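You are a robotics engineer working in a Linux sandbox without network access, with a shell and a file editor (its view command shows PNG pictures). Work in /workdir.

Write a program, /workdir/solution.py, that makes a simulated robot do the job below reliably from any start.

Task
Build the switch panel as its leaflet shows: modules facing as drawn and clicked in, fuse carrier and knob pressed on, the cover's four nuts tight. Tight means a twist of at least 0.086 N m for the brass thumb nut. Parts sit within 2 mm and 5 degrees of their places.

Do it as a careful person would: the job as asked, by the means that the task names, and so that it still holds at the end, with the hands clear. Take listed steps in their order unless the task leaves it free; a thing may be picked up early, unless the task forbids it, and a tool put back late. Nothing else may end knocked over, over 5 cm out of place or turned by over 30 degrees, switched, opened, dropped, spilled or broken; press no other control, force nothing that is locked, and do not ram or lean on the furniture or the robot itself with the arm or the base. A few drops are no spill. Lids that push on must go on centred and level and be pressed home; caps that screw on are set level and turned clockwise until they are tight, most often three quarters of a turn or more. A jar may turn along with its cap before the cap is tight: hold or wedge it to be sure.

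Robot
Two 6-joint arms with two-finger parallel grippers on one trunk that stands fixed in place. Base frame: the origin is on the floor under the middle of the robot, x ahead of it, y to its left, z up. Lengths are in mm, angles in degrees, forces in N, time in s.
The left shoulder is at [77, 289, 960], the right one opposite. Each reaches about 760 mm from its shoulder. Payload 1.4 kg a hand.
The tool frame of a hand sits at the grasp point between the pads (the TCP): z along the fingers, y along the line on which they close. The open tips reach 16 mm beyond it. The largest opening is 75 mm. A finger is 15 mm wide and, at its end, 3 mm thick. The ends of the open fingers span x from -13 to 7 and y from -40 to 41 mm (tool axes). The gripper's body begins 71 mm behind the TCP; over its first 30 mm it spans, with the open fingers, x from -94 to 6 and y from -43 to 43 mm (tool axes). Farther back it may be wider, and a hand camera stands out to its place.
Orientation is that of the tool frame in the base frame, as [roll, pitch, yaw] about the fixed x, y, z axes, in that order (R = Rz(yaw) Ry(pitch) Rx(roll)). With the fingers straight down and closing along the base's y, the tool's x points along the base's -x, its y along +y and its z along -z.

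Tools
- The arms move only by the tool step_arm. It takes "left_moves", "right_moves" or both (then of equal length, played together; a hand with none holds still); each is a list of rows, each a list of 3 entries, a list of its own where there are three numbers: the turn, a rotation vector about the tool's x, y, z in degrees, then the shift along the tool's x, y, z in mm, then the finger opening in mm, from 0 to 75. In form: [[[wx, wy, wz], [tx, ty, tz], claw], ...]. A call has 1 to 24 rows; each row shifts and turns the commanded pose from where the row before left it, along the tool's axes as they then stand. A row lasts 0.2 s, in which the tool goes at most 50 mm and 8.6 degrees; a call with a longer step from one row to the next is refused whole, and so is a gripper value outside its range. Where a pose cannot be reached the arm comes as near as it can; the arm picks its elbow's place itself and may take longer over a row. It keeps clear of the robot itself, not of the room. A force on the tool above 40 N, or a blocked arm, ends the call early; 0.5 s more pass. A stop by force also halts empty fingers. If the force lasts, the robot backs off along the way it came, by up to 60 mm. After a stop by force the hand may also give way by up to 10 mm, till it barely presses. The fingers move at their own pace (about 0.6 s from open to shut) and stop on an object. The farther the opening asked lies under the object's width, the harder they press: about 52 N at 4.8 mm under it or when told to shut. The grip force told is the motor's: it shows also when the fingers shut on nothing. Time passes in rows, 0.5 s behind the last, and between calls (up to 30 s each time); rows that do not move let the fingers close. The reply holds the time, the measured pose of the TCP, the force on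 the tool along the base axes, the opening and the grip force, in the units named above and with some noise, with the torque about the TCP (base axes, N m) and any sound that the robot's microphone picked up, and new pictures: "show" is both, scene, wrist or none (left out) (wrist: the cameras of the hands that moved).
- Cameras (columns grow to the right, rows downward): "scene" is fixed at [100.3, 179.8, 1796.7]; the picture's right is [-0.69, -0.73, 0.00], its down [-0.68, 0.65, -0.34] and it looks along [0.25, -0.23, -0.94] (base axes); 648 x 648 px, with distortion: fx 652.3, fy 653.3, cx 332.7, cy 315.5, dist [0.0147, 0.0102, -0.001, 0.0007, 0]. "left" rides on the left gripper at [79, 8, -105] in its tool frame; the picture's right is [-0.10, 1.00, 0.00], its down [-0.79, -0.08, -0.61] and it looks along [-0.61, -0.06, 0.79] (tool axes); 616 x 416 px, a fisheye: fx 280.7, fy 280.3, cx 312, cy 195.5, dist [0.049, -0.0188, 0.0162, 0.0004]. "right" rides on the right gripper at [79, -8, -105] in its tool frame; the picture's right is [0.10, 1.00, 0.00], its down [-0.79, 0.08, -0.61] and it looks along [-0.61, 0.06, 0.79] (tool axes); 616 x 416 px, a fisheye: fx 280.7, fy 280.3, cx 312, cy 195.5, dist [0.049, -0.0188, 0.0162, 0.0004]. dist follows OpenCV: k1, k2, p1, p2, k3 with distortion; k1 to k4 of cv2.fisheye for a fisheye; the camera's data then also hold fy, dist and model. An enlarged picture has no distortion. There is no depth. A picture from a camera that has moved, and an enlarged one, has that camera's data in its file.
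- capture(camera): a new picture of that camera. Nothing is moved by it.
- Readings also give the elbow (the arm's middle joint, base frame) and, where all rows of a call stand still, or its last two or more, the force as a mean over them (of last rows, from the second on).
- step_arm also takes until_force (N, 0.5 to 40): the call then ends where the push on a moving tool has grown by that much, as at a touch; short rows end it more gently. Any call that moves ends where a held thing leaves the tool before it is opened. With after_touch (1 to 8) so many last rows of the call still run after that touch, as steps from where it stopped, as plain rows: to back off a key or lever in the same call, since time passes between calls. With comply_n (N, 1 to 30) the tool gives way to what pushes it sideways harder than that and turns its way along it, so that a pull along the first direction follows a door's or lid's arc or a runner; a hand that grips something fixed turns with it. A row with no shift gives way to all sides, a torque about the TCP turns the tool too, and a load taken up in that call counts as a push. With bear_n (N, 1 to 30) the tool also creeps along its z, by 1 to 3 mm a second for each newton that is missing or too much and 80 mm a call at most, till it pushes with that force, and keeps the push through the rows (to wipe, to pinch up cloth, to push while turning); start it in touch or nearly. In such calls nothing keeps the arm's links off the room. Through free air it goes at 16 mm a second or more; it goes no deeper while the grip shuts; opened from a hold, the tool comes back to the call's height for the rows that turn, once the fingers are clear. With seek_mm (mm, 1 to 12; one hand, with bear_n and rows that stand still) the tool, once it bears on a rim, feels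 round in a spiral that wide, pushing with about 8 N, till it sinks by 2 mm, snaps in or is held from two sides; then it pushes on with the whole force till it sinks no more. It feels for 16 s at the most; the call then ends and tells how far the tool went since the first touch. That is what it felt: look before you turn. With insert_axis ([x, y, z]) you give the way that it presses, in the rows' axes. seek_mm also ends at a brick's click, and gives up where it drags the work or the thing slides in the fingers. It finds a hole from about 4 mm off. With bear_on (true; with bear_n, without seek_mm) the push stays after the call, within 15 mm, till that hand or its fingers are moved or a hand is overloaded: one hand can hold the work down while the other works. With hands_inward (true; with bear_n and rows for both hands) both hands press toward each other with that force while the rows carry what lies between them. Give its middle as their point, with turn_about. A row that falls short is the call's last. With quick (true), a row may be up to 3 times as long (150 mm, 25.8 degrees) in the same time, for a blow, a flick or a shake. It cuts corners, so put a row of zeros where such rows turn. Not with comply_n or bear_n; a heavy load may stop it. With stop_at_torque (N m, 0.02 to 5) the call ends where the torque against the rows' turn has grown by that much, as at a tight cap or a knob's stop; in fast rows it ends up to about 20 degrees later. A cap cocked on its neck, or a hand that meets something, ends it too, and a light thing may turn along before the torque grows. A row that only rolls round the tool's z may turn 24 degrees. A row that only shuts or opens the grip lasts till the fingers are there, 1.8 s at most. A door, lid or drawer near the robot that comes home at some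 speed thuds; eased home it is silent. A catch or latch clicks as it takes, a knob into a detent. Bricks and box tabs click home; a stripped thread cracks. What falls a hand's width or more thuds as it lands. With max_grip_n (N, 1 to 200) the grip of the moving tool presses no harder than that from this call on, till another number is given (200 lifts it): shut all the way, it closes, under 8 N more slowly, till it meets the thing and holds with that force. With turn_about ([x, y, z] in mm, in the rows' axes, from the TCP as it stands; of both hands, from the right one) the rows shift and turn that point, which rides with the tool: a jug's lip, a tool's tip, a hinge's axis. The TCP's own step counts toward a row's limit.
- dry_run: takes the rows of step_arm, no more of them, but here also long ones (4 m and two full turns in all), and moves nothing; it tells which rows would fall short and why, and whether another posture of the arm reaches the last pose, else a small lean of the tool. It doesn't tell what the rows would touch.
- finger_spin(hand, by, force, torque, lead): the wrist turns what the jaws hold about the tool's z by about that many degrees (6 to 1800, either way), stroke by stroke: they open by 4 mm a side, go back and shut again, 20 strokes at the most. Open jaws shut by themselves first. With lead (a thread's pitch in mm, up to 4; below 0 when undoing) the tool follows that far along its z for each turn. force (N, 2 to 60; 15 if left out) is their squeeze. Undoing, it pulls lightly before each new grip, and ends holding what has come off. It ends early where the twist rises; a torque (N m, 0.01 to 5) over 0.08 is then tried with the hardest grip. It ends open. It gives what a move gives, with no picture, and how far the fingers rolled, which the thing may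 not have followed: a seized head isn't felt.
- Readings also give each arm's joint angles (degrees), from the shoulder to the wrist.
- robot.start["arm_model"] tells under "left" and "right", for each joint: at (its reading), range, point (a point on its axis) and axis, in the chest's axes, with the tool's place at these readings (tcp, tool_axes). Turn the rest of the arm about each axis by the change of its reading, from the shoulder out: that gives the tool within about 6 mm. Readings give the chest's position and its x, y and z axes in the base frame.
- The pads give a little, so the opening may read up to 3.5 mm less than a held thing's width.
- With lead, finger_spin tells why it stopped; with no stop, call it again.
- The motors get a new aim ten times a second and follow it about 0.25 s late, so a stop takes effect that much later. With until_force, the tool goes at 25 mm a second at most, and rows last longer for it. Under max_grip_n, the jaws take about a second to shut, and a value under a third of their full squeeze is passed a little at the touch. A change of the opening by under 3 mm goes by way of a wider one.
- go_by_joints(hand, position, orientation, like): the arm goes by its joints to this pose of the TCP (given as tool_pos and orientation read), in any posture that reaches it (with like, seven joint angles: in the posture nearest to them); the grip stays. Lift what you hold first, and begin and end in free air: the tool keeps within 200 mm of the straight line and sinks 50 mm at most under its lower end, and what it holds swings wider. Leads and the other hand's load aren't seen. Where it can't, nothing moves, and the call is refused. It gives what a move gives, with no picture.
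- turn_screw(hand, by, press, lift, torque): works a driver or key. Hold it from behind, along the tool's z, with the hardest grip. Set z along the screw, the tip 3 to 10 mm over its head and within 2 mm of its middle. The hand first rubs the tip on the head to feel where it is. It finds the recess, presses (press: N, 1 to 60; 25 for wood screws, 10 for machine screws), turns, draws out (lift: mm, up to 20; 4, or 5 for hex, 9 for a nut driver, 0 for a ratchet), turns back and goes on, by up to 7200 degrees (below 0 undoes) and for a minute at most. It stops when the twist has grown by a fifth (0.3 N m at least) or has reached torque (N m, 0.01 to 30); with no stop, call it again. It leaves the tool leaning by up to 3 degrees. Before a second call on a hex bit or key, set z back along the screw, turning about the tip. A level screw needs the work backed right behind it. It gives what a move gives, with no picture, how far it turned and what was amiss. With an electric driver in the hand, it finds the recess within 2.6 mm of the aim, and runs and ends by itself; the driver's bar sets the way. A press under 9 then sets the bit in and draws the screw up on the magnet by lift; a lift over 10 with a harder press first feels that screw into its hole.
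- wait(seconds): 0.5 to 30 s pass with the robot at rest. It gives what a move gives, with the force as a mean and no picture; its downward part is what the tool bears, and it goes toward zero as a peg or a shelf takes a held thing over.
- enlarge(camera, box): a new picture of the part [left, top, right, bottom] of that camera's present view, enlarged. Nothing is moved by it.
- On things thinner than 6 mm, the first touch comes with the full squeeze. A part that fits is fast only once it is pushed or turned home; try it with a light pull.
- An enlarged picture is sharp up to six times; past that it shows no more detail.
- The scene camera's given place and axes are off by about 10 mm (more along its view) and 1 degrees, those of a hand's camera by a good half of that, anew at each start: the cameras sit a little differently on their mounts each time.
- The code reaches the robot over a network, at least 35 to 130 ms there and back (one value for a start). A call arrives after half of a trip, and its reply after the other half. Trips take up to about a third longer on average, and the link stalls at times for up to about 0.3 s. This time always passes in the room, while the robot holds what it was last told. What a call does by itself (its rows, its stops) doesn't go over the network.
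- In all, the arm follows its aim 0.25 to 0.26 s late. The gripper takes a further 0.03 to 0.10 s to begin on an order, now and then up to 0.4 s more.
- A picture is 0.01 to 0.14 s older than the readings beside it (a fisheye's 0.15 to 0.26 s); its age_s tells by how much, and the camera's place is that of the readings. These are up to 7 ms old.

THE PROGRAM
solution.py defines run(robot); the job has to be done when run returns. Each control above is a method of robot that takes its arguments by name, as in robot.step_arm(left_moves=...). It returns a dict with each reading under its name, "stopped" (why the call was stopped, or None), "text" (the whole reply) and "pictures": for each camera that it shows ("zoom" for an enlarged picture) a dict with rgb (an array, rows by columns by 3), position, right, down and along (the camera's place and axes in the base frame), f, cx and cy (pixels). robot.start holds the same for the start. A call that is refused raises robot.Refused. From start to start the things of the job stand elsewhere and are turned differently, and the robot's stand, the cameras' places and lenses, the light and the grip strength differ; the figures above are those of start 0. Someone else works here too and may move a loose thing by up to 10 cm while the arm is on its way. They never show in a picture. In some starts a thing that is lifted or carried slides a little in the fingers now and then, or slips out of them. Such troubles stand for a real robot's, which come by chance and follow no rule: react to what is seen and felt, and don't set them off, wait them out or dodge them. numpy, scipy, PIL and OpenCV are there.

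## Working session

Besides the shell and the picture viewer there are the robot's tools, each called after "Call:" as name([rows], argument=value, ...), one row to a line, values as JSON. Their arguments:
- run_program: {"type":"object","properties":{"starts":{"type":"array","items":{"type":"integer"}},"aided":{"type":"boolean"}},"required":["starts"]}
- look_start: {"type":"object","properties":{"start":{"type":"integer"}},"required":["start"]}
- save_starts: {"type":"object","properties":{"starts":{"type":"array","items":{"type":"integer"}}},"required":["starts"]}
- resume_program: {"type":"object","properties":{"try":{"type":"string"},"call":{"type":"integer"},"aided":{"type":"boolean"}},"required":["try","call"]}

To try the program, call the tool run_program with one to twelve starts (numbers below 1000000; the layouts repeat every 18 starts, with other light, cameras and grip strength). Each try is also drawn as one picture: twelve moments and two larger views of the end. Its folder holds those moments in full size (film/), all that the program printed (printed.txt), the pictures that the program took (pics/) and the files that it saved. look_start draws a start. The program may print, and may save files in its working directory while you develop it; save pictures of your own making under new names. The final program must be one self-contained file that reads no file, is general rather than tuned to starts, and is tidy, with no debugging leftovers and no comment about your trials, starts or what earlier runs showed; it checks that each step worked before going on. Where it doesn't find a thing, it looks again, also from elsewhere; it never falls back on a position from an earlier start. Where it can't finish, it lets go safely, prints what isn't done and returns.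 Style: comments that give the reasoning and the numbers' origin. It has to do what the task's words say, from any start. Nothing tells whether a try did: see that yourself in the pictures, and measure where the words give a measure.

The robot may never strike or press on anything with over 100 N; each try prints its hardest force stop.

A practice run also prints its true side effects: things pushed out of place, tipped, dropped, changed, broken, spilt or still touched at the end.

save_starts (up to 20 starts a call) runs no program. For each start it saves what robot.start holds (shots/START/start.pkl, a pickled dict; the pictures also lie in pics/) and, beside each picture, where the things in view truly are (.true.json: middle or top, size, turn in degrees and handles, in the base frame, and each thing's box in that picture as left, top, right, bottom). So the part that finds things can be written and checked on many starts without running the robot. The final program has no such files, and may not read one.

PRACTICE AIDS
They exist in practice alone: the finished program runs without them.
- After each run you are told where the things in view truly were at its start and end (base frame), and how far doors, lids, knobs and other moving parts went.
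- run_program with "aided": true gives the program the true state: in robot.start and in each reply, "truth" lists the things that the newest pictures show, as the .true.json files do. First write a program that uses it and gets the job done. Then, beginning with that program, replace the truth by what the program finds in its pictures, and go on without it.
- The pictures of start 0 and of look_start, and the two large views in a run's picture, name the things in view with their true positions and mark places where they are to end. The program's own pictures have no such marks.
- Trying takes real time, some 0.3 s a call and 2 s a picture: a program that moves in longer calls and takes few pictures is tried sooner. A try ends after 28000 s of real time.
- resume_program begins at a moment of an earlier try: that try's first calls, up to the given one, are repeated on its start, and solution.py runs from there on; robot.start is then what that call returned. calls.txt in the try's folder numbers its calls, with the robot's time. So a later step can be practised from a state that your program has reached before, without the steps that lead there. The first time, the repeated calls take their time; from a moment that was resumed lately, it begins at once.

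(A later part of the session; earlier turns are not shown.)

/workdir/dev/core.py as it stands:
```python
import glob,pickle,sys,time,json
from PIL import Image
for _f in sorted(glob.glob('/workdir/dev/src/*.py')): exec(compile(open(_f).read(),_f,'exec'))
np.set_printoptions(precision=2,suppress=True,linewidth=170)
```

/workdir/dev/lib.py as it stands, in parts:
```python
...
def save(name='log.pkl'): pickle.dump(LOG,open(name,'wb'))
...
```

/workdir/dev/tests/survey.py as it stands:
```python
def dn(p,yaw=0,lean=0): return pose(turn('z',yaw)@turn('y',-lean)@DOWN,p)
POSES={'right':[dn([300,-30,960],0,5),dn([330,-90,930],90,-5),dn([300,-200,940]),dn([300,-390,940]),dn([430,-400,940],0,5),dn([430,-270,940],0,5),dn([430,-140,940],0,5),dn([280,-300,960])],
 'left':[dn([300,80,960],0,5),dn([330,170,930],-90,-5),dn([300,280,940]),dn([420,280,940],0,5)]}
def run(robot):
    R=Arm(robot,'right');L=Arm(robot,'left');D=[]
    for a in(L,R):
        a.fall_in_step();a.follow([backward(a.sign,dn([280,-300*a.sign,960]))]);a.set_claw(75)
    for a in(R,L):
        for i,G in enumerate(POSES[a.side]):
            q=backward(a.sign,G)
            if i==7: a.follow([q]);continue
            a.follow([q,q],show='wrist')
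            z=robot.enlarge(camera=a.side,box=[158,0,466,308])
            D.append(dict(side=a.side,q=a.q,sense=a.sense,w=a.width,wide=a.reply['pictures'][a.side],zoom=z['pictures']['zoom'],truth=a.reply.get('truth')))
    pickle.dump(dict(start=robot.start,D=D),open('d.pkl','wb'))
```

Call:
run_program(starts=[18,19,22,23,25,26,27,32,35], aided=true)

```text
start 18: the program ran to its end; ended at 33 s after 29 calls; force stops 0; side effects: none; picture: runs/014_start18/film.png
truly, at the start (base frame, mm): yellow switch panel base middle [477.0, 38.0, 770.0], turned 89.0 degrees; brown cover plate middle [479.0, 373.0, 754.0], turned 0.0 degrees; grey fuse base middle [690.0, -334.0, 755.0], turned 104.0 degrees; red pilot lamp module middle [471.0, -365.0, 756.0], turned 126.0 degrees; rocker switch middle [544.0, -285.0, 758.0], turned -129.0 degrees; rocker switch middle [555.0, -346.0, 758.0], turned -73.0 degrees; rocker switch middle [327.0, -401.0, 758.0], turned 132.0 degrees; rocker switch middle [542.0, -425.0, 758.0], turned 5.0 degrees; dimmer module middle [385.0, -161.0, 760.0], turned -120.0 degrees; black usb module middle [440.0, -268.0, 755.0], turned -83.0 degrees; three-pin socket module middle [391.0, -337.0, 755.0], turned -3.0 degrees; three-pin socket module middle [455.0, -157.0, 755.0], turned -85.0 degrees; three-pin socket module middle [552.0, -196.0, 755.0], turned 133.0 degrees; blue fuse carrier middle [672.0, -219.0, 751.0], turned -129.0 degrees; black dimmer knob middle [651.0, -399.0, 747.0], turned 45.0 degrees; brass thumb nut middle [359.0, 255.0, 747.0], turned -101.0 degrees
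truly, at the end (base frame, mm): yellow switch panel base middle [477.0, 38.0, 770.0], turned 89.0 degrees; brown cover plate middle [479.0, 373.0, 754.0], turned 0.0 degrees; grey fuse base middle [690.0, -334.0, 755.0], turned 104.0 degrees; red pilot lamp module middle [471.0, -365.0, 756.0], turned 126.0 degrees; rocker switch middle [544.0, -285.0, 758.0], turned -129.0 degrees; rocker switch middle [555.0, -346.0, 758.0], turned -73.0 degrees; rocker switch middle [327.0, -401.0, 758.0], turned 132.0 degrees; rocker switch middle [542.0, -425.0, 758.0], turned 5.0 degrees; dimmer module middle [385.0, -161.0, 760.0], turned -120.0 degrees; black usb module middle [440.0, -268.0, 755.0], turned -83.0 degrees; three-pin socket module middle [391.0, -337.0, 755.0], turned -3.0 degrees; three-pin socket module middle [455.0, -157.0, 755.0], turned -85.0 degrees; three-pin socket module middle [552.0, -196.0, 755.0], turned 133.0 degrees; blue fuse carrier middle [672.0, -219.0, 751.0], turned -129.0 degrees; black dimmer knob middle [651.0, -399.0, 747.0], turned 45.0 degrees; brass thumb nut middle [359.0, 255.0, 747.0], turned -101.0 degrees

start 19: the program ran to its end; ended at 34 s after 29 calls; force stops 0; side effects: none; picture: runs/014_start19/film.png
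truly, at the start (base frame, mm): yellow switch panel base middle [431.0, 89.0, 770.0], turned -91.0 degrees; brown cover plate middle [434.0, 424.0, 754.0], turned 1.0 degrees; grey fuse base middle [582.0, -168.0, 755.0], turned -105.0 degrees; red pilot lamp module middle [306.0, -23.0, 756.0], turned 155.0 degrees; rocker switch middle [475.0, -343.0, 758.0], turned -60.0 degrees; rocker switch middle [426.0, -146.0, 758.0], turned 64.0 degrees; rocker switch middle [638.0, -177.0, 758.0], turned -180.0 degrees; rocker switch middle [608.0, -234.0, 758.0], turned -82.0 degrees; dimmer module middle [336.0, -155.0, 760.0], turned 82.0 degrees; black usb module middle [371.0, -337.0, 755.0], turned -72.0 degrees; three-pin socket module middle [312.0, -252.0, 755.0], turned 72.0 degrees; three-pin socket module middle [409.0, -215.0, 755.0], turned -52.0 degrees; three-pin socket module middle [515.0, -212.0, 755.0], turned -87.0 degrees; blue fuse carrier middle [587.0, -277.0, 751.0], turned -109.0 degrees; black dimmer knob middle [443.0, -279.0, 747.0], turned 177.0 degrees; brass thumb nut middle [275.0, 40.0, 747.0], turned -34.0 degrees
truly, at the end (base frame, mm): yellow switch panel base middle [431.0, 89.0, 770.0], turned -91.0 degrees; brown cover plate middle [434.0, 424.0, 754.0], turned 1.0 degrees; grey fuse base middle [582.0, -168.0, 755.0], turned -105.0 degrees; red pilot lamp module middle [306.0, -23.0, 756.0], turned 155.0 degrees; rocker switch middle [475.0, -343.0, 758.0], turned -60.0 degrees; rocker switch middle [426.0, -146.0, 758.0], turned 64.0 degrees; rocker switch middle [638.0, -177.0, 758.0], turned -180.0 degrees; rocker switch middle [608.0, -234.0, 758.0], turned -82.0 degrees; dimmer module middle [336.0, -155.0, 760.0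], turned 82.0 degrees; black usb module middle [371.0, -337.0, 755.0], turned -72.0 degrees; three-pin socket module middle [312.0, -252.0, 755.0], turned 72.0 degrees; three-pin socket module middle [409.0, -215.0, 755.0], turned -52.0 degrees; three-pin socket module middle [515.0, -212.0, 755.0], turned -87.0 degrees; blue fuse carrier middle [587.0, -277.0, 751.0], turned -109.0 degrees; black dimmer knob middle [443.0, -279.0, 747.0], turned 177.0 degrees; brass thumb nut middle [275.0, 40.0, 747.0], turned -34.0 degrees

start 22: the program ran to its end; ended at 34 s after 29 calls; force stops 0; side effects: none; picture: runs/014_start22/film.png
truly, at the start (base frame, mm): yellow switch panel base middle [529.0, 35.0, 770.0], turned -92.0 degrees; brown cover plate middle [582.0, 362.0, 754.0], turned 2.0 degrees; grey fuse base middle [761.0, -255.0, 755.0], turned -64.0 degrees; red pilot lamp module middle [533.0, -167.0, 756.0], turned 169.0 degrees; rocker switch middle [498.0, -436.0, 758.0], turned -86.0 degrees; rocker switch middle [743.0, -438.0, 758.0], turned -50.0 degrees; rocker switch middle [419.0, -274.0, 758.0], turned -95.0 degrees; rocker switch middle [628.0, -363.0, 758.0], turned 68.0 degrees; dimmer module middle [496.0, -272.0, 760.0], turned 44.0 degrees; black usb module middle [668.0, -233.0, 755.0], turned 72.0 degrees; three-pin socket module middle [406.0, -208.0, 755.0], turned -2.0 degrees; three-pin socket module middle [386.0, -404.0, 755.0], turned 81.0 degrees; three-pin socket module middle [744.0, -332.0, 755.0], turned -102.0 degrees; blue fuse carrier middle [553.0, -376.0, 751.0], turned -36.0 degrees; black dimmer knob middle [604.0, -186.0, 747.0], turned -137.0 degrees; brass thumb nut middle [487.0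, 230.0, 747.0], turned 160.0 degrees
truly, at the end (base frame, mm): yellow switch panel base middle [529.0, 35.0, 770.0], turned -92.0 degrees; brown cover plate middle [582.0, 362.0, 754.0], turned 2.0 degrees; grey fuse base middle [761.0, -255.0, 755.0], turned -64.0 degrees; red pilot lamp module middle [533.0, -167.0, 756.0], turned 169.0 degrees; rocker switch middle [498.0, -436.0, 758.0], turned -86.0 degrees; rocker switch middle [743.0, -438.0, 758.0], turned -50.0 degrees; rocker switch middle [419.0, -274.0, 758.0], turned -95.0 degrees; rocker switch middle [628.0, -363.0, 758.0], turned 68.0 degrees; dimmer module middle [496.0, -272.0, 760.0], turned 44.0 degrees; black usb module middle [668.0, -233.0, 755.0], turned 72.0 degrees; three-pin socket module middle [406.0, -208.0, 755.0], turned -2.0 degrees; three-pin socket module middle [386.0, -404.0, 755.0], turned 81.0 degrees; three-pin socket module middle [744.0, -332.0, 755.0], turned -102.0 degrees; blue fuse carrier middle [553.0, -376.0, 751.0], turned -36.0 degrees; black dimmer knob middle [604.0, -186.0, 747.0], turned -137.0 degrees; brass thumb nut middle [487.0, 230.0, 747.0], turned 160.0 degrees

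start 23: the program ran to its end; ended at 36 s after 29 calls; force stops 0; side effects: none; picture: runs/014_start23/film.png
truly, at the start (base frame, mm): yellow switch panel base middle [401.0, -19.0, 770.0], turned 109.0 degrees; brown cover plate middle [476.0, 309.0, 754.0], turned -1.0 degrees; grey fuse base middle [508.0, -430.0, 755.0], turned -20.0 degrees; red pilot lamp module middle [324.0, -460.0, 756.0], turned 49.0 degrees; rocker switch middle [371.0, -371.0, 758.0], turned 153.0 degrees; rocker switch middle [443.0, -424.0, 758.0], turned 5.0 degrees; rocker switch middle [568.0, -273.0, 758.0], turned -15.0 degrees; rocker switch middle [519.0, -324.0, 758.0], turned 167.0 degrees; dimmer module middle [387.0, -289.0, 760.0], turned 44.0 degrees; black usb module middle [304.0, -315.0, 755.0], turned 7.0 degrees; three-pin socket module middle [296.0, -240.0, 755.0], turned -143.0 degrees; three-pin socket module middle [302.0, -392.0, 755.0], turned -69.0 degrees; three-pin socket module middle [638.0, -276.0, 755.0], turned 102.0 degrees; blue fuse carrier middle [637.0, -391.0, 751.0], turned -10.0 degrees; black dimmer knob middle [447.0, -253.0, 747.0], turned 0.0 degrees; brass thumb nut middle [343.0, 174.0, 747.0], turned -47.0 degrees
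truly, at the end (base frame, mm): yellow switch panel base middle [401.0, -19.0, 770.0], turned 109.0 degrees; brown cover plate middle [476.0, 309.0, 754.0], turned -1.0 degrees; grey fuse base middle [508.0, -430.0, 755.0], turned -20.0 degrees; red pilot lamp module middle [324.0, -460.0, 756.0], turned 49.0 degrees; rocker switch middle [371.0, -371.0, 758.0], turned 153.0 degrees; rocker switch middle [443.0, -424.0, 758.0], turned 5.0 degrees; rocker switch middle [568.0, -273.0, 758.0], turned -15.0 degrees; rocker switch middle [519.0, -324.0, 758.0], turned 167.0 degrees; dimmer module middle [387.0, -289.0, 760.0], turned 44.0 degrees; black usb module middle [304.0, -315.0, 755.0], turned 7.0 degrees; three-pin socket module middle [296.0, -240.0, 755.0], turned -143.0 degrees; three-pin socket module middle [302.0, -392.0, 755.0], turned -69.0 degrees; three-pin socket module middle [638.0, -276.0, 755.0], turned 102.0 degrees; blue fuse carrier middle [637.0, -391.0, 751.0], turned -10.0 degrees; black dimmer knob middle [447.0, -253.0, 747.0], turned 0.0 degrees; brass thumb nut middle [343.0, 174.0, 747.0], turned -47.0 degrees

start 25: the program ran to its end; ended at 33 s after 29 calls; force stops 0; side effects: none; picture: runs/014_start25/film.png
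truly, at the start (base frame, mm): yellow switch panel base middle [530.0, 24.0, 770.0], turned -91.0 degrees; brown cover plate middle [621.0, 373.0, 754.0], turned -1.0 degrees; grey fuse base middle [633.0, -330.0, 755.0], turned 177.0 degrees; red pilot lamp module middle [392.0, -192.0, 756.0], turned -89.0 degrees; rocker switch middle [492.0, -348.0, 758.0], turned -179.0 degrees; rocker switch middle [698.0, -231.0, 758.0], turned -30.0 degrees; rocker switch middle [576.0, -218.0, 758.0], turned 163.0 degrees; rocker switch middle [582.0, -404.0, 758.0], turned 180.0 degrees; dimmer module middle [493.0, -167.0, 760.0], turned 90.0 degrees; black usb module middle [390.0, -55.0, 755.0], turned 177.0 degrees; three-pin socket module middle [426.0, -413.0, 755.0], turned 55.0 degrees; three-pin socket module middle [510.0, -268.0, 755.0], turned -139.0 degrees; three-pin socket module middle [701.0, -392.0, 755.0], turned 99.0 degrees; blue fuse carrier middle [691.0, -296.0, 751.0], turned -97.0 degrees; black dimmer knob middle [419.0, -328.0, 747.0], turned 58.0 degrees; brass thumb nut middle [383.0, 48.0, 747.0], turned 48.0 degrees
truly, at the end (base frame, mm): yellow switch panel base middle [530.0, 24.0, 770.0], turned -91.0 degrees; brown cover plate middle [621.0, 373.0, 754.0], turned -1.0 degrees; grey fuse base middle [633.0, -330.0, 755.0], turned 177.0 degrees; red pilot lamp module middle [392.0, -192.0, 756.0], turned -89.0 degrees; rocker switch middle [492.0, -348.0, 758.0], turned -179.0 degrees; rocker switch middle [698.0, -231.0, 758.0], turned -30.0 degrees; rocker switch middle [576.0, -218.0, 758.0], turned 163.0 degrees; rocker switch middle [582.0, -404.0, 758.0], turned 180.0 degrees; dimmer module middle [493.0, -167.0, 760.0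], turned 90.0 degrees; black usb module middle [390.0, -55.0, 755.0], turned 177.0 degrees; three-pin socket module middle [426.0, -413.0, 755.0], turned 55.0 degrees; three-pin socket module middle [510.0, -268.0, 755.0], turned -139.0 degrees; three-pin socket module middle [701.0, -392.0, 755.0], turned 99.0 degrees; blue fuse carrier middle [691.0, -296.0, 751.0], turned -97.0 degrees; black dimmer knob middle [419.0, -328.0, 747.0], turned 58.0 degrees; brass thumb nut middle [383.0, 48.0, 747.0], turned 48.0 degrees

start 26: the program ran to its end; ended at 34 s after 29 calls; force stops 0; side effects: none; picture: runs/014_start26/film.png
truly, at the start (base frame, mm): yellow switch panel base middle [532.0, 40.0, 770.0], turned -92.0 degrees; brown cover plate middle [558.0, 365.0, 754.0], turned 1.0 degrees; grey fuse base middle [640.0, -210.0, 755.0], turned 88.0 degrees; red pilot lamp module middle [407.0, -419.0, 756.0], turned -82.0 degrees; rocker switch middle [458.0, -162.0, 758.0], turned -153.0 degrees; rocker switch middle [595.0, -390.0, 758.0], turned 140.0 degrees; rocker switch middle [554.0, -320.0, 758.0], turned -81.0 degrees; rocker switch middle [575.0, -263.0, 758.0], turned 15.0 degrees; dimmer module middle [398.0, -109.0, 760.0], turned -96.0 degrees; black usb module middle [391.0, -278.0, 755.0], turned -155.0 degrees; three-pin socket module middle [400.0, -39.0, 755.0], turned 178.0 degrees; three-pin socket module middle [476.0, -369.0, 755.0], turned 153.0 degrees; three-pin socket module middle [485.0, -257.0, 755.0], turned -3.0 degrees; blue fuse carrier middle [748.0, -369.0, 751.0], turned 64.0 degrees; black dimmer knob middle [741.0, -268.0, 747.0], turned -108.0 degrees; brass thumb nut middle [510.0, 217.0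, 747.0], turned 140.0 degrees
truly, at the end (base frame, mm): yellow switch panel base middle [532.0, 40.0, 770.0], turned -92.0 degrees; brown cover plate middle [558.0, 365.0, 754.0], turned 1.0 degrees; grey fuse base middle [640.0, -210.0, 755.0], turned 88.0 degrees; red pilot lamp module middle [407.0, -419.0, 756.0], turned -82.0 degrees; rocker switch middle [458.0, -162.0, 758.0], turned -153.0 degrees; rocker switch middle [595.0, -390.0, 758.0], turned 140.0 degrees; rocker switch middle [554.0, -320.0, 758.0], turned -81.0 degrees; rocker switch middle [575.0, -263.0, 758.0], turned 15.0 degrees; dimmer module middle [398.0, -109.0, 760.0], turned -96.0 degrees; black usb module middle [391.0, -278.0, 755.0], turned -155.0 degrees; three-pin socket module middle [400.0, -39.0, 755.0], turned 178.0 degrees; three-pin socket module middle [476.0, -369.0, 755.0], turned 153.0 degrees; three-pin socket module middle [485.0, -257.0, 755.0], turned -3.0 degrees; blue fuse carrier middle [748.0, -369.0, 751.0], turned 64.0 degrees; black dimmer knob middle [741.0, -268.0, 747.0], turned -108.0 degrees; brass thumb nut middle [510.0, 217.0, 747.0], turned 140.0 degrees

start 27: the program ran to its end; ended at 33 s after 29 calls; force stops 0; side effects: none; picture: runs/014_start27/film.png
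truly, at the start (base frame, mm): yellow switch panel base middle [383.0, -6.0, 770.0], turned -87.0 degrees; brown cover plate middle [403.0, 315.0, 754.0], turned -5.0 degrees; grey fuse base middle [548.0, -478.0, 755.0], turned -81.0 degrees; red pilot lamp module middle [364.0, -196.0, 756.0], turned -82.0 degrees; rocker switch middle [367.0, -284.0, 758.0], turned 95.0 degrees; rocker switch middle [457.0, -347.0, 758.0], turned 101.0 degrees; rocker switch middle [568.0, -387.0, 758.0], turned 120.0 degrees; rocker switch middle [442.0, -200.0, 758.0], turned -68.0 degrees; dimmer module middle [490.0, -413.0, 760.0], turned -43.0 degrees; black usb module middle [277.0, -293.0, 755.0], turned -107.0 degrees; three-pin socket module middle [441.0, -286.0, 755.0], turned -59.0 degrees; three-pin socket module middle [348.0, -406.0, 755.0], turned -122.0 degrees; three-pin socket module middle [553.0, -289.0, 755.0], turned 10.0 degrees; blue fuse carrier middle [243.0, -171.0, 751.0], turned 144.0 degrees; black dimmer knob middle [287.0, -446.0, 747.0], turned -9.0 degrees; brass thumb nut middle [259.0, 76.0, 747.0], turned -16.0 degrees
truly, at the end (base frame, mm): yellow switch panel base middle [383.0, -6.0, 770.0], turned -87.0 degrees; brown cover plate middle [403.0, 315.0, 754.0], turned -5.0 degrees; grey fuse base middle [548.0, -478.0, 755.0], turned -81.0 degrees; red pilot lamp module middle [364.0, -196.0, 756.0], turned -82.0 degrees; rocker switch middle [367.0, -284.0, 758.0], turned 95.0 degrees; rocker switch middle [457.0, -347.0, 758.0], turned 101.0 degrees; rocker switch middle [568.0, -387.0, 758.0], turned 120.0 degrees; rocker switch middle [442.0, -200.0, 758.0], turned -68.0 degrees; dimmer module middle [490.0, -413.0, 760.0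], turned -43.0 degrees; black usb module middle [277.0, -293.0, 755.0], turned -107.0 degrees; three-pin socket module middle [441.0, -286.0, 755.0], turned -59.0 degrees; three-pin socket module middle [348.0, -406.0, 755.0], turned -122.0 degrees; three-pin socket module middle [553.0, -289.0, 755.0], turned 10.0 degrees; blue fuse carrier middle [243.0, -171.0, 751.0], turned 144.0 degrees; black dimmer knob middle [287.0, -446.0, 747.0], turned -9.0 degrees; brass thumb nut middle [259.0, 76.0, 747.0], turned -16.0 degrees

start 32: the program ran to its end; ended at 33 s after 29 calls; force stops 0; side effects: none; picture: runs/014_start32/film.png
truly, at the start (base frame, mm): yellow switch panel base middle [446.0, 143.0, 770.0], turned -74.0 degrees; brown cover plate middle [560.0, 463.0, 754.0], turned 1.0 degrees; grey fuse base middle [538.0, -211.0, 755.0], turned 94.0 degrees; red pilot lamp module middle [623.0, -242.0, 756.0], turned 100.0 degrees; rocker switch middle [365.0, -289.0, 758.0], turned -118.0 degrees; rocker switch middle [617.0, -325.0, 758.0], turned 99.0 degrees; rocker switch middle [621.0, -149.0, 758.0], turned 100.0 degrees; rocker switch middle [459.0, -164.0, 758.0], turned 154.0 degrees; dimmer module middle [537.0, -318.0, 760.0], turned -96.0 degrees; black usb module middle [381.0, -168.0, 755.0], turned -93.0 degrees; three-pin socket module middle [453.0, -95.0, 755.0], turned -1.0 degrees; three-pin socket module middle [437.0, -250.0, 755.0], turned -170.0 degrees; three-pin socket module middle [534.0, -126.0, 755.0], turned -102.0 degrees; blue fuse carrier middle [688.0, -287.0, 751.0], turned 96.0 degrees; black dimmer knob middle [424.0, -334.0, 747.0], turned 38.0 degrees; brass thumb nut middle [318.0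, 386.0, 747.0], turned -53.0 degrees
truly, at the end (base frame, mm): yellow switch panel base middle [446.0, 143.0, 770.0], turned -74.0 degrees; brown cover plate middle [560.0, 463.0, 754.0], turned 1.0 degrees; grey fuse base middle [538.0, -211.0, 755.0], turned 94.0 degrees; red pilot lamp module middle [623.0, -242.0, 756.0], turned 100.0 degrees; rocker switch middle [365.0, -289.0, 758.0], turned -118.0 degrees; rocker switch middle [617.0, -325.0, 758.0], turned 99.0 degrees; rocker switch middle [621.0, -149.0, 758.0], turned 100.0 degrees; rocker switch middle [459.0, -164.0, 758.0], turned 154.0 degrees; dimmer module middle [537.0, -318.0, 760.0], turned -96.0 degrees; black usb module middle [381.0, -168.0, 755.0], turned -93.0 degrees; three-pin socket module middle [453.0, -95.0, 755.0], turned -1.0 degrees; three-pin socket module middle [437.0, -250.0, 755.0], turned -170.0 degrees; three-pin socket module middle [534.0, -126.0, 755.0], turned -102.0 degrees; blue fuse carrier middle [688.0, -287.0, 751.0], turned 96.0 degrees; black dimmer knob middle [424.0, -334.0, 747.0], turned 38.0 degrees; brass thumb nut middle [318.0, 386.0, 747.0], turned -53.0 degrees

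start 35: the program ran to its end; ended at 34 s after 29 calls; force stops 0; side effects: none; picture: runs/014_start35/film.png
truly, at the start (base frame, mm): yellow switch panel base middle [370.0, 87.0, 770.0], turned -90.0 degrees; brown cover plate middle [393.0, 407.0, 754.0], turned 1.0 degrees; grey fuse base middle [424.0, -208.0, 755.0], turned -10.0 degrees; red pilot lamp module middle [244.0, -24.0, 756.0], turned 127.0 degrees; rocker switch middle [603.0, -348.0, 758.0], turned 106.0 degrees; rocker switch middle [428.0, -363.0, 758.0], turned 64.0 degrees; rocker switch middle [442.0, -103.0, 758.0], turned 46.0 degrees; rocker switch middle [565.0, -166.0, 758.0], turned -76.0 degrees; dimmer module middle [365.0, -217.0, 760.0], turned -84.0 degrees; black usb module middle [251.0, -264.0, 755.0], turned 49.0 degrees; three-pin socket module middle [227.0, 66.0, 755.0], turned -7.0 degrees; three-pin socket module middle [323.0, -134.0, 755.0], turned 29.0 degrees; three-pin socket module middle [487.0, -275.0, 755.0], turned 31.0 degrees; blue fuse carrier middle [553.0, -295.0, 751.0], turned 147.0 degrees; black dimmer knob middle [615.0, -237.0, 747.0], turned -2.0 degrees; brass thumb nut middle [259.0, 216.0, 747.0], turned 5.0 degrees
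truly, at the end (base frame, mm): yellow switch panel base middle [370.0, 87.0, 770.0], turned -90.0 degrees; brown cover plate middle [393.0, 407.0, 754.0], turned 1.0 degrees; grey fuse base middle [424.0, -208.0, 755.0], turned -10.0 degrees; red pilot lamp module middle [244.0, -24.0, 756.0], turned 127.0 degrees; rocker switch middle [603.0, -348.0, 758.0], turned 106.0 degrees; rocker switch middle [428.0, -363.0, 758.0], turned 64.0 degrees; rocker switch middle [442.0, -103.0, 758.0], turned 46.0 degrees; rocker switch middle [565.0, -166.0, 758.0], turned -76.0 degrees; dimmer module middle [365.0, -217.0, 760.0], turned -84.0 degrees; black usb module middle [251.0, -264.0, 755.0], turned 49.0 degrees; three-pin socket module middle [227.0, 66.0, 755.0], turned -7.0 degrees; three-pin socket module middle [323.0, -134.0, 755.0], turned 29.0 degrees; three-pin socket module middle [487.0, -275.0, 755.0], turned 31.0 degrees; blue fuse carrier middle [553.0, -295.0, 751.0], turned 147.0 degrees; black dimmer knob middle [615.0, -237.0, 747.0], turned -2.0 degrees; brass thumb nut middle [259.0, 216.0, 747.0], turned 5.0 degrees
```

```bash
cd /workdir/dev
python3 - <<'EOF'
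from core import *
d=pickle.load(open('../runs/014_start32/d.pkl','rb'))['D']
e=pickle.load(open('../runs/014_start23/d.pkl','rb'))['D']
f=lambda p,s:cv2.resize(p['rgb'],None,fx=s,fy=s,interpolation=cv2.INTER_AREA)
a=np.hstack([f(x['wide'],.75) for x in(d[0],e[0],e[10])]);b=np.hstack([f(x['zoom'],.75) for x in(d[2],d[6],e[4])])
Image.fromarray(np.vstack([a,b])).save('v/a.png')
EOF
```

```text
(no output)
```

View /workdir/dev/v/a.png

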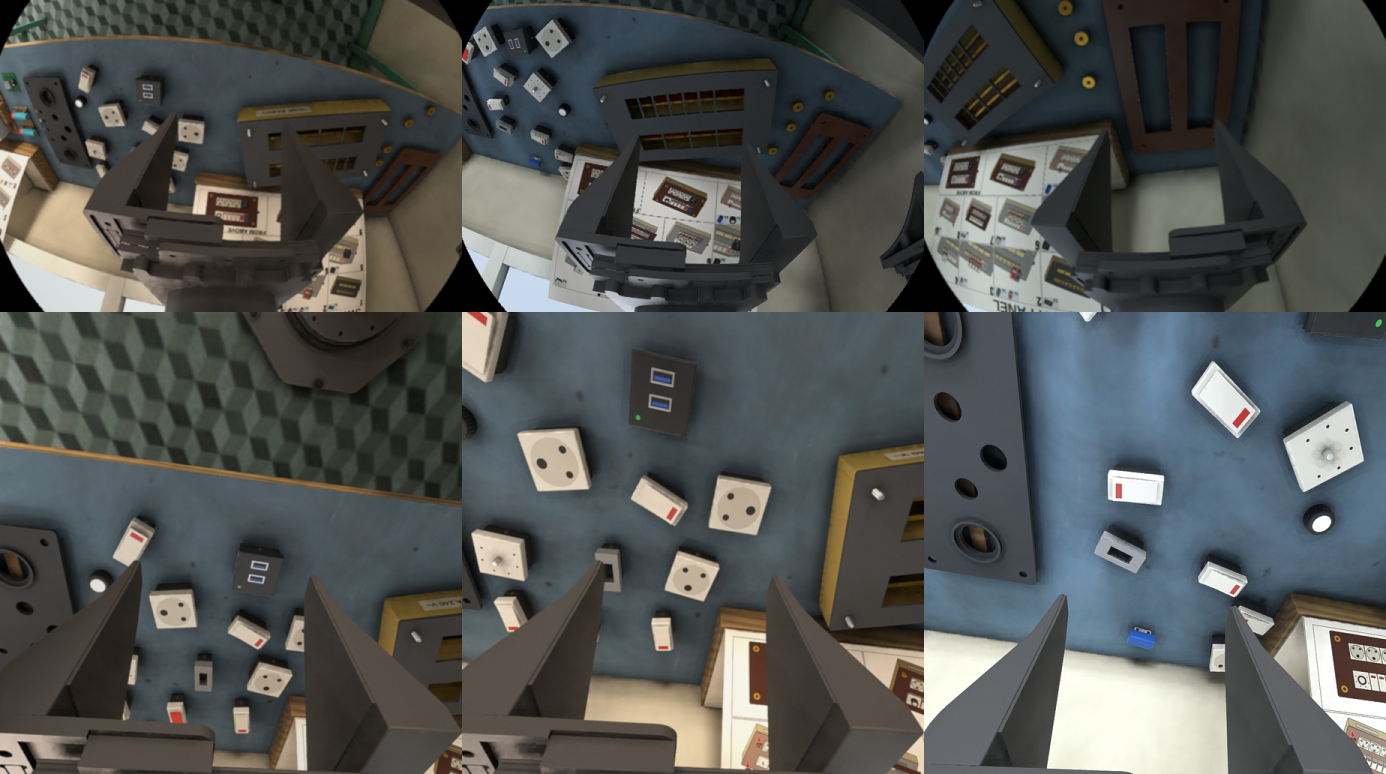

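```bash
cd /workdir/dev; cat > t.py <<'EOF'
from core import *
for s in (18,19,22,23,25,26,27,32,35):
    D=pickle.load(open(f'../runs/014_start{s}/d.pkl','rb'))['D']
    out=[]
    for i in(0,3,5,7,9):
        rgb=D[i]['wide']['rgb'].astype(float)+4
        g=np.median(rgb[330:400,230:400].reshape(-1,3),0);f=np.median(np.r_[rgb[255:275,165:185],rgb[255:275,440:460]].reshape(-1,3),0)
        w=np.log(rgb[:200,...,0]/rgb[:200,...,2])-np.log(g[0]/g[2]);t=np.median(rgb[:200][w<-.3],0)
        c=lambda v:np.log([v[0]/v[2],v[0]/v[1]])
        out.append(f"{c(g)}{g.mean():3.0f} {c(f)-c(g)} t{c(t)-c(g)}{t.mean():3.0f}")
    print(s,' | '.join(out[:2]+out[3:4]))
EOF
python3 t.py
```

```text
18 [0.12 0.07] 57 [0.02 0.01] t[-0.35 -0.21] 81 | [0.12 0.07] 57 [0.01 0.01] t[-0.38 -0.23] 79 | [0.12 0.09] 56 [-0.02 -0.02] t[-0.37 -0.23] 81
19 [0.14 0.08] 36 [0.05 0.02] t[-0.34 -0.19] 65 | [0.14 0.09] 44 [-0.   -0.01] t[-0.38 -0.22] 74 | [0.13 0.1 ] 39 [-0.02 -0.02] t[-0.39 -0.24] 62
22 [0.09 0.03] 33 [0.   0.02] t[-0.37 -0.21] 55 | [0.07 0.05] 43 [ 0.02 -0.  ] t[-0.35 -0.23] 65 | [0.05 0.  ] 37 [0.01 0.01] t[-0.37 -0.23] 56
23 [-0.06 -0.02] 48 [-0.02  0.  ] t[-0.32 -0.21] 61 | [-0.06 -0.02] 54 [-0.01 -0.01] t[-0.35 -0.21] 63 | [-0.08 -0.06] 37 [-0.   -0.01] t[-0.36 -0.24] 49
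25 [0.02 0.04] 51 [0.   0.01] t[-0.36 -0.22] 54 | [0.02 0.05] 60 [0. 0.] t[-0.35 -0.23] 66 | [0.   0.02] 46 [0.02 0.01] t[-0.32 -0.22] 72
26 [0.04 0.02] 47 [0.02 0.02] t[-0.33 -0.19] 90 | [0.05 0.02] 58 [-0. -0.] t[-0.35 -0.2 ]115 | [0.02 0.  ] 61 [-0.02  0.  ] t[-0.33 -0.21] 84
27 [0.12 0.08] 51 [-0.02 -0.02] t[-0.41 -0.25] 49 | [0.12 0.07] 57 [-0.03 -0.01] t[-0.43 -0.24] 69 | [0.15 0.06] 34 [0.11 0.11] t[-0.38 -0.21] 48
32 [0.19 0.1 ] 48 [0.03 0.  ] t[-0.37 -0.23] 72 | [0.19 0.09] 54 [0.03 0.01] t[-0.4  -0.25] 66 | [0.22 0.14] 40 [ 0.01 -0.01] t[-0.37 -0.25] 56
35 [0.02 0.02] 53 [ 0.02 -0.  ] t[-0.35 -0.22] 69 | [0.02 0.02] 62 [ 0.01 -0.  ] t[-0.37 -0.24] 77 | [0. 0.] 49 [0.02 0.02] t[-0.33 -0.2 ] 71
```

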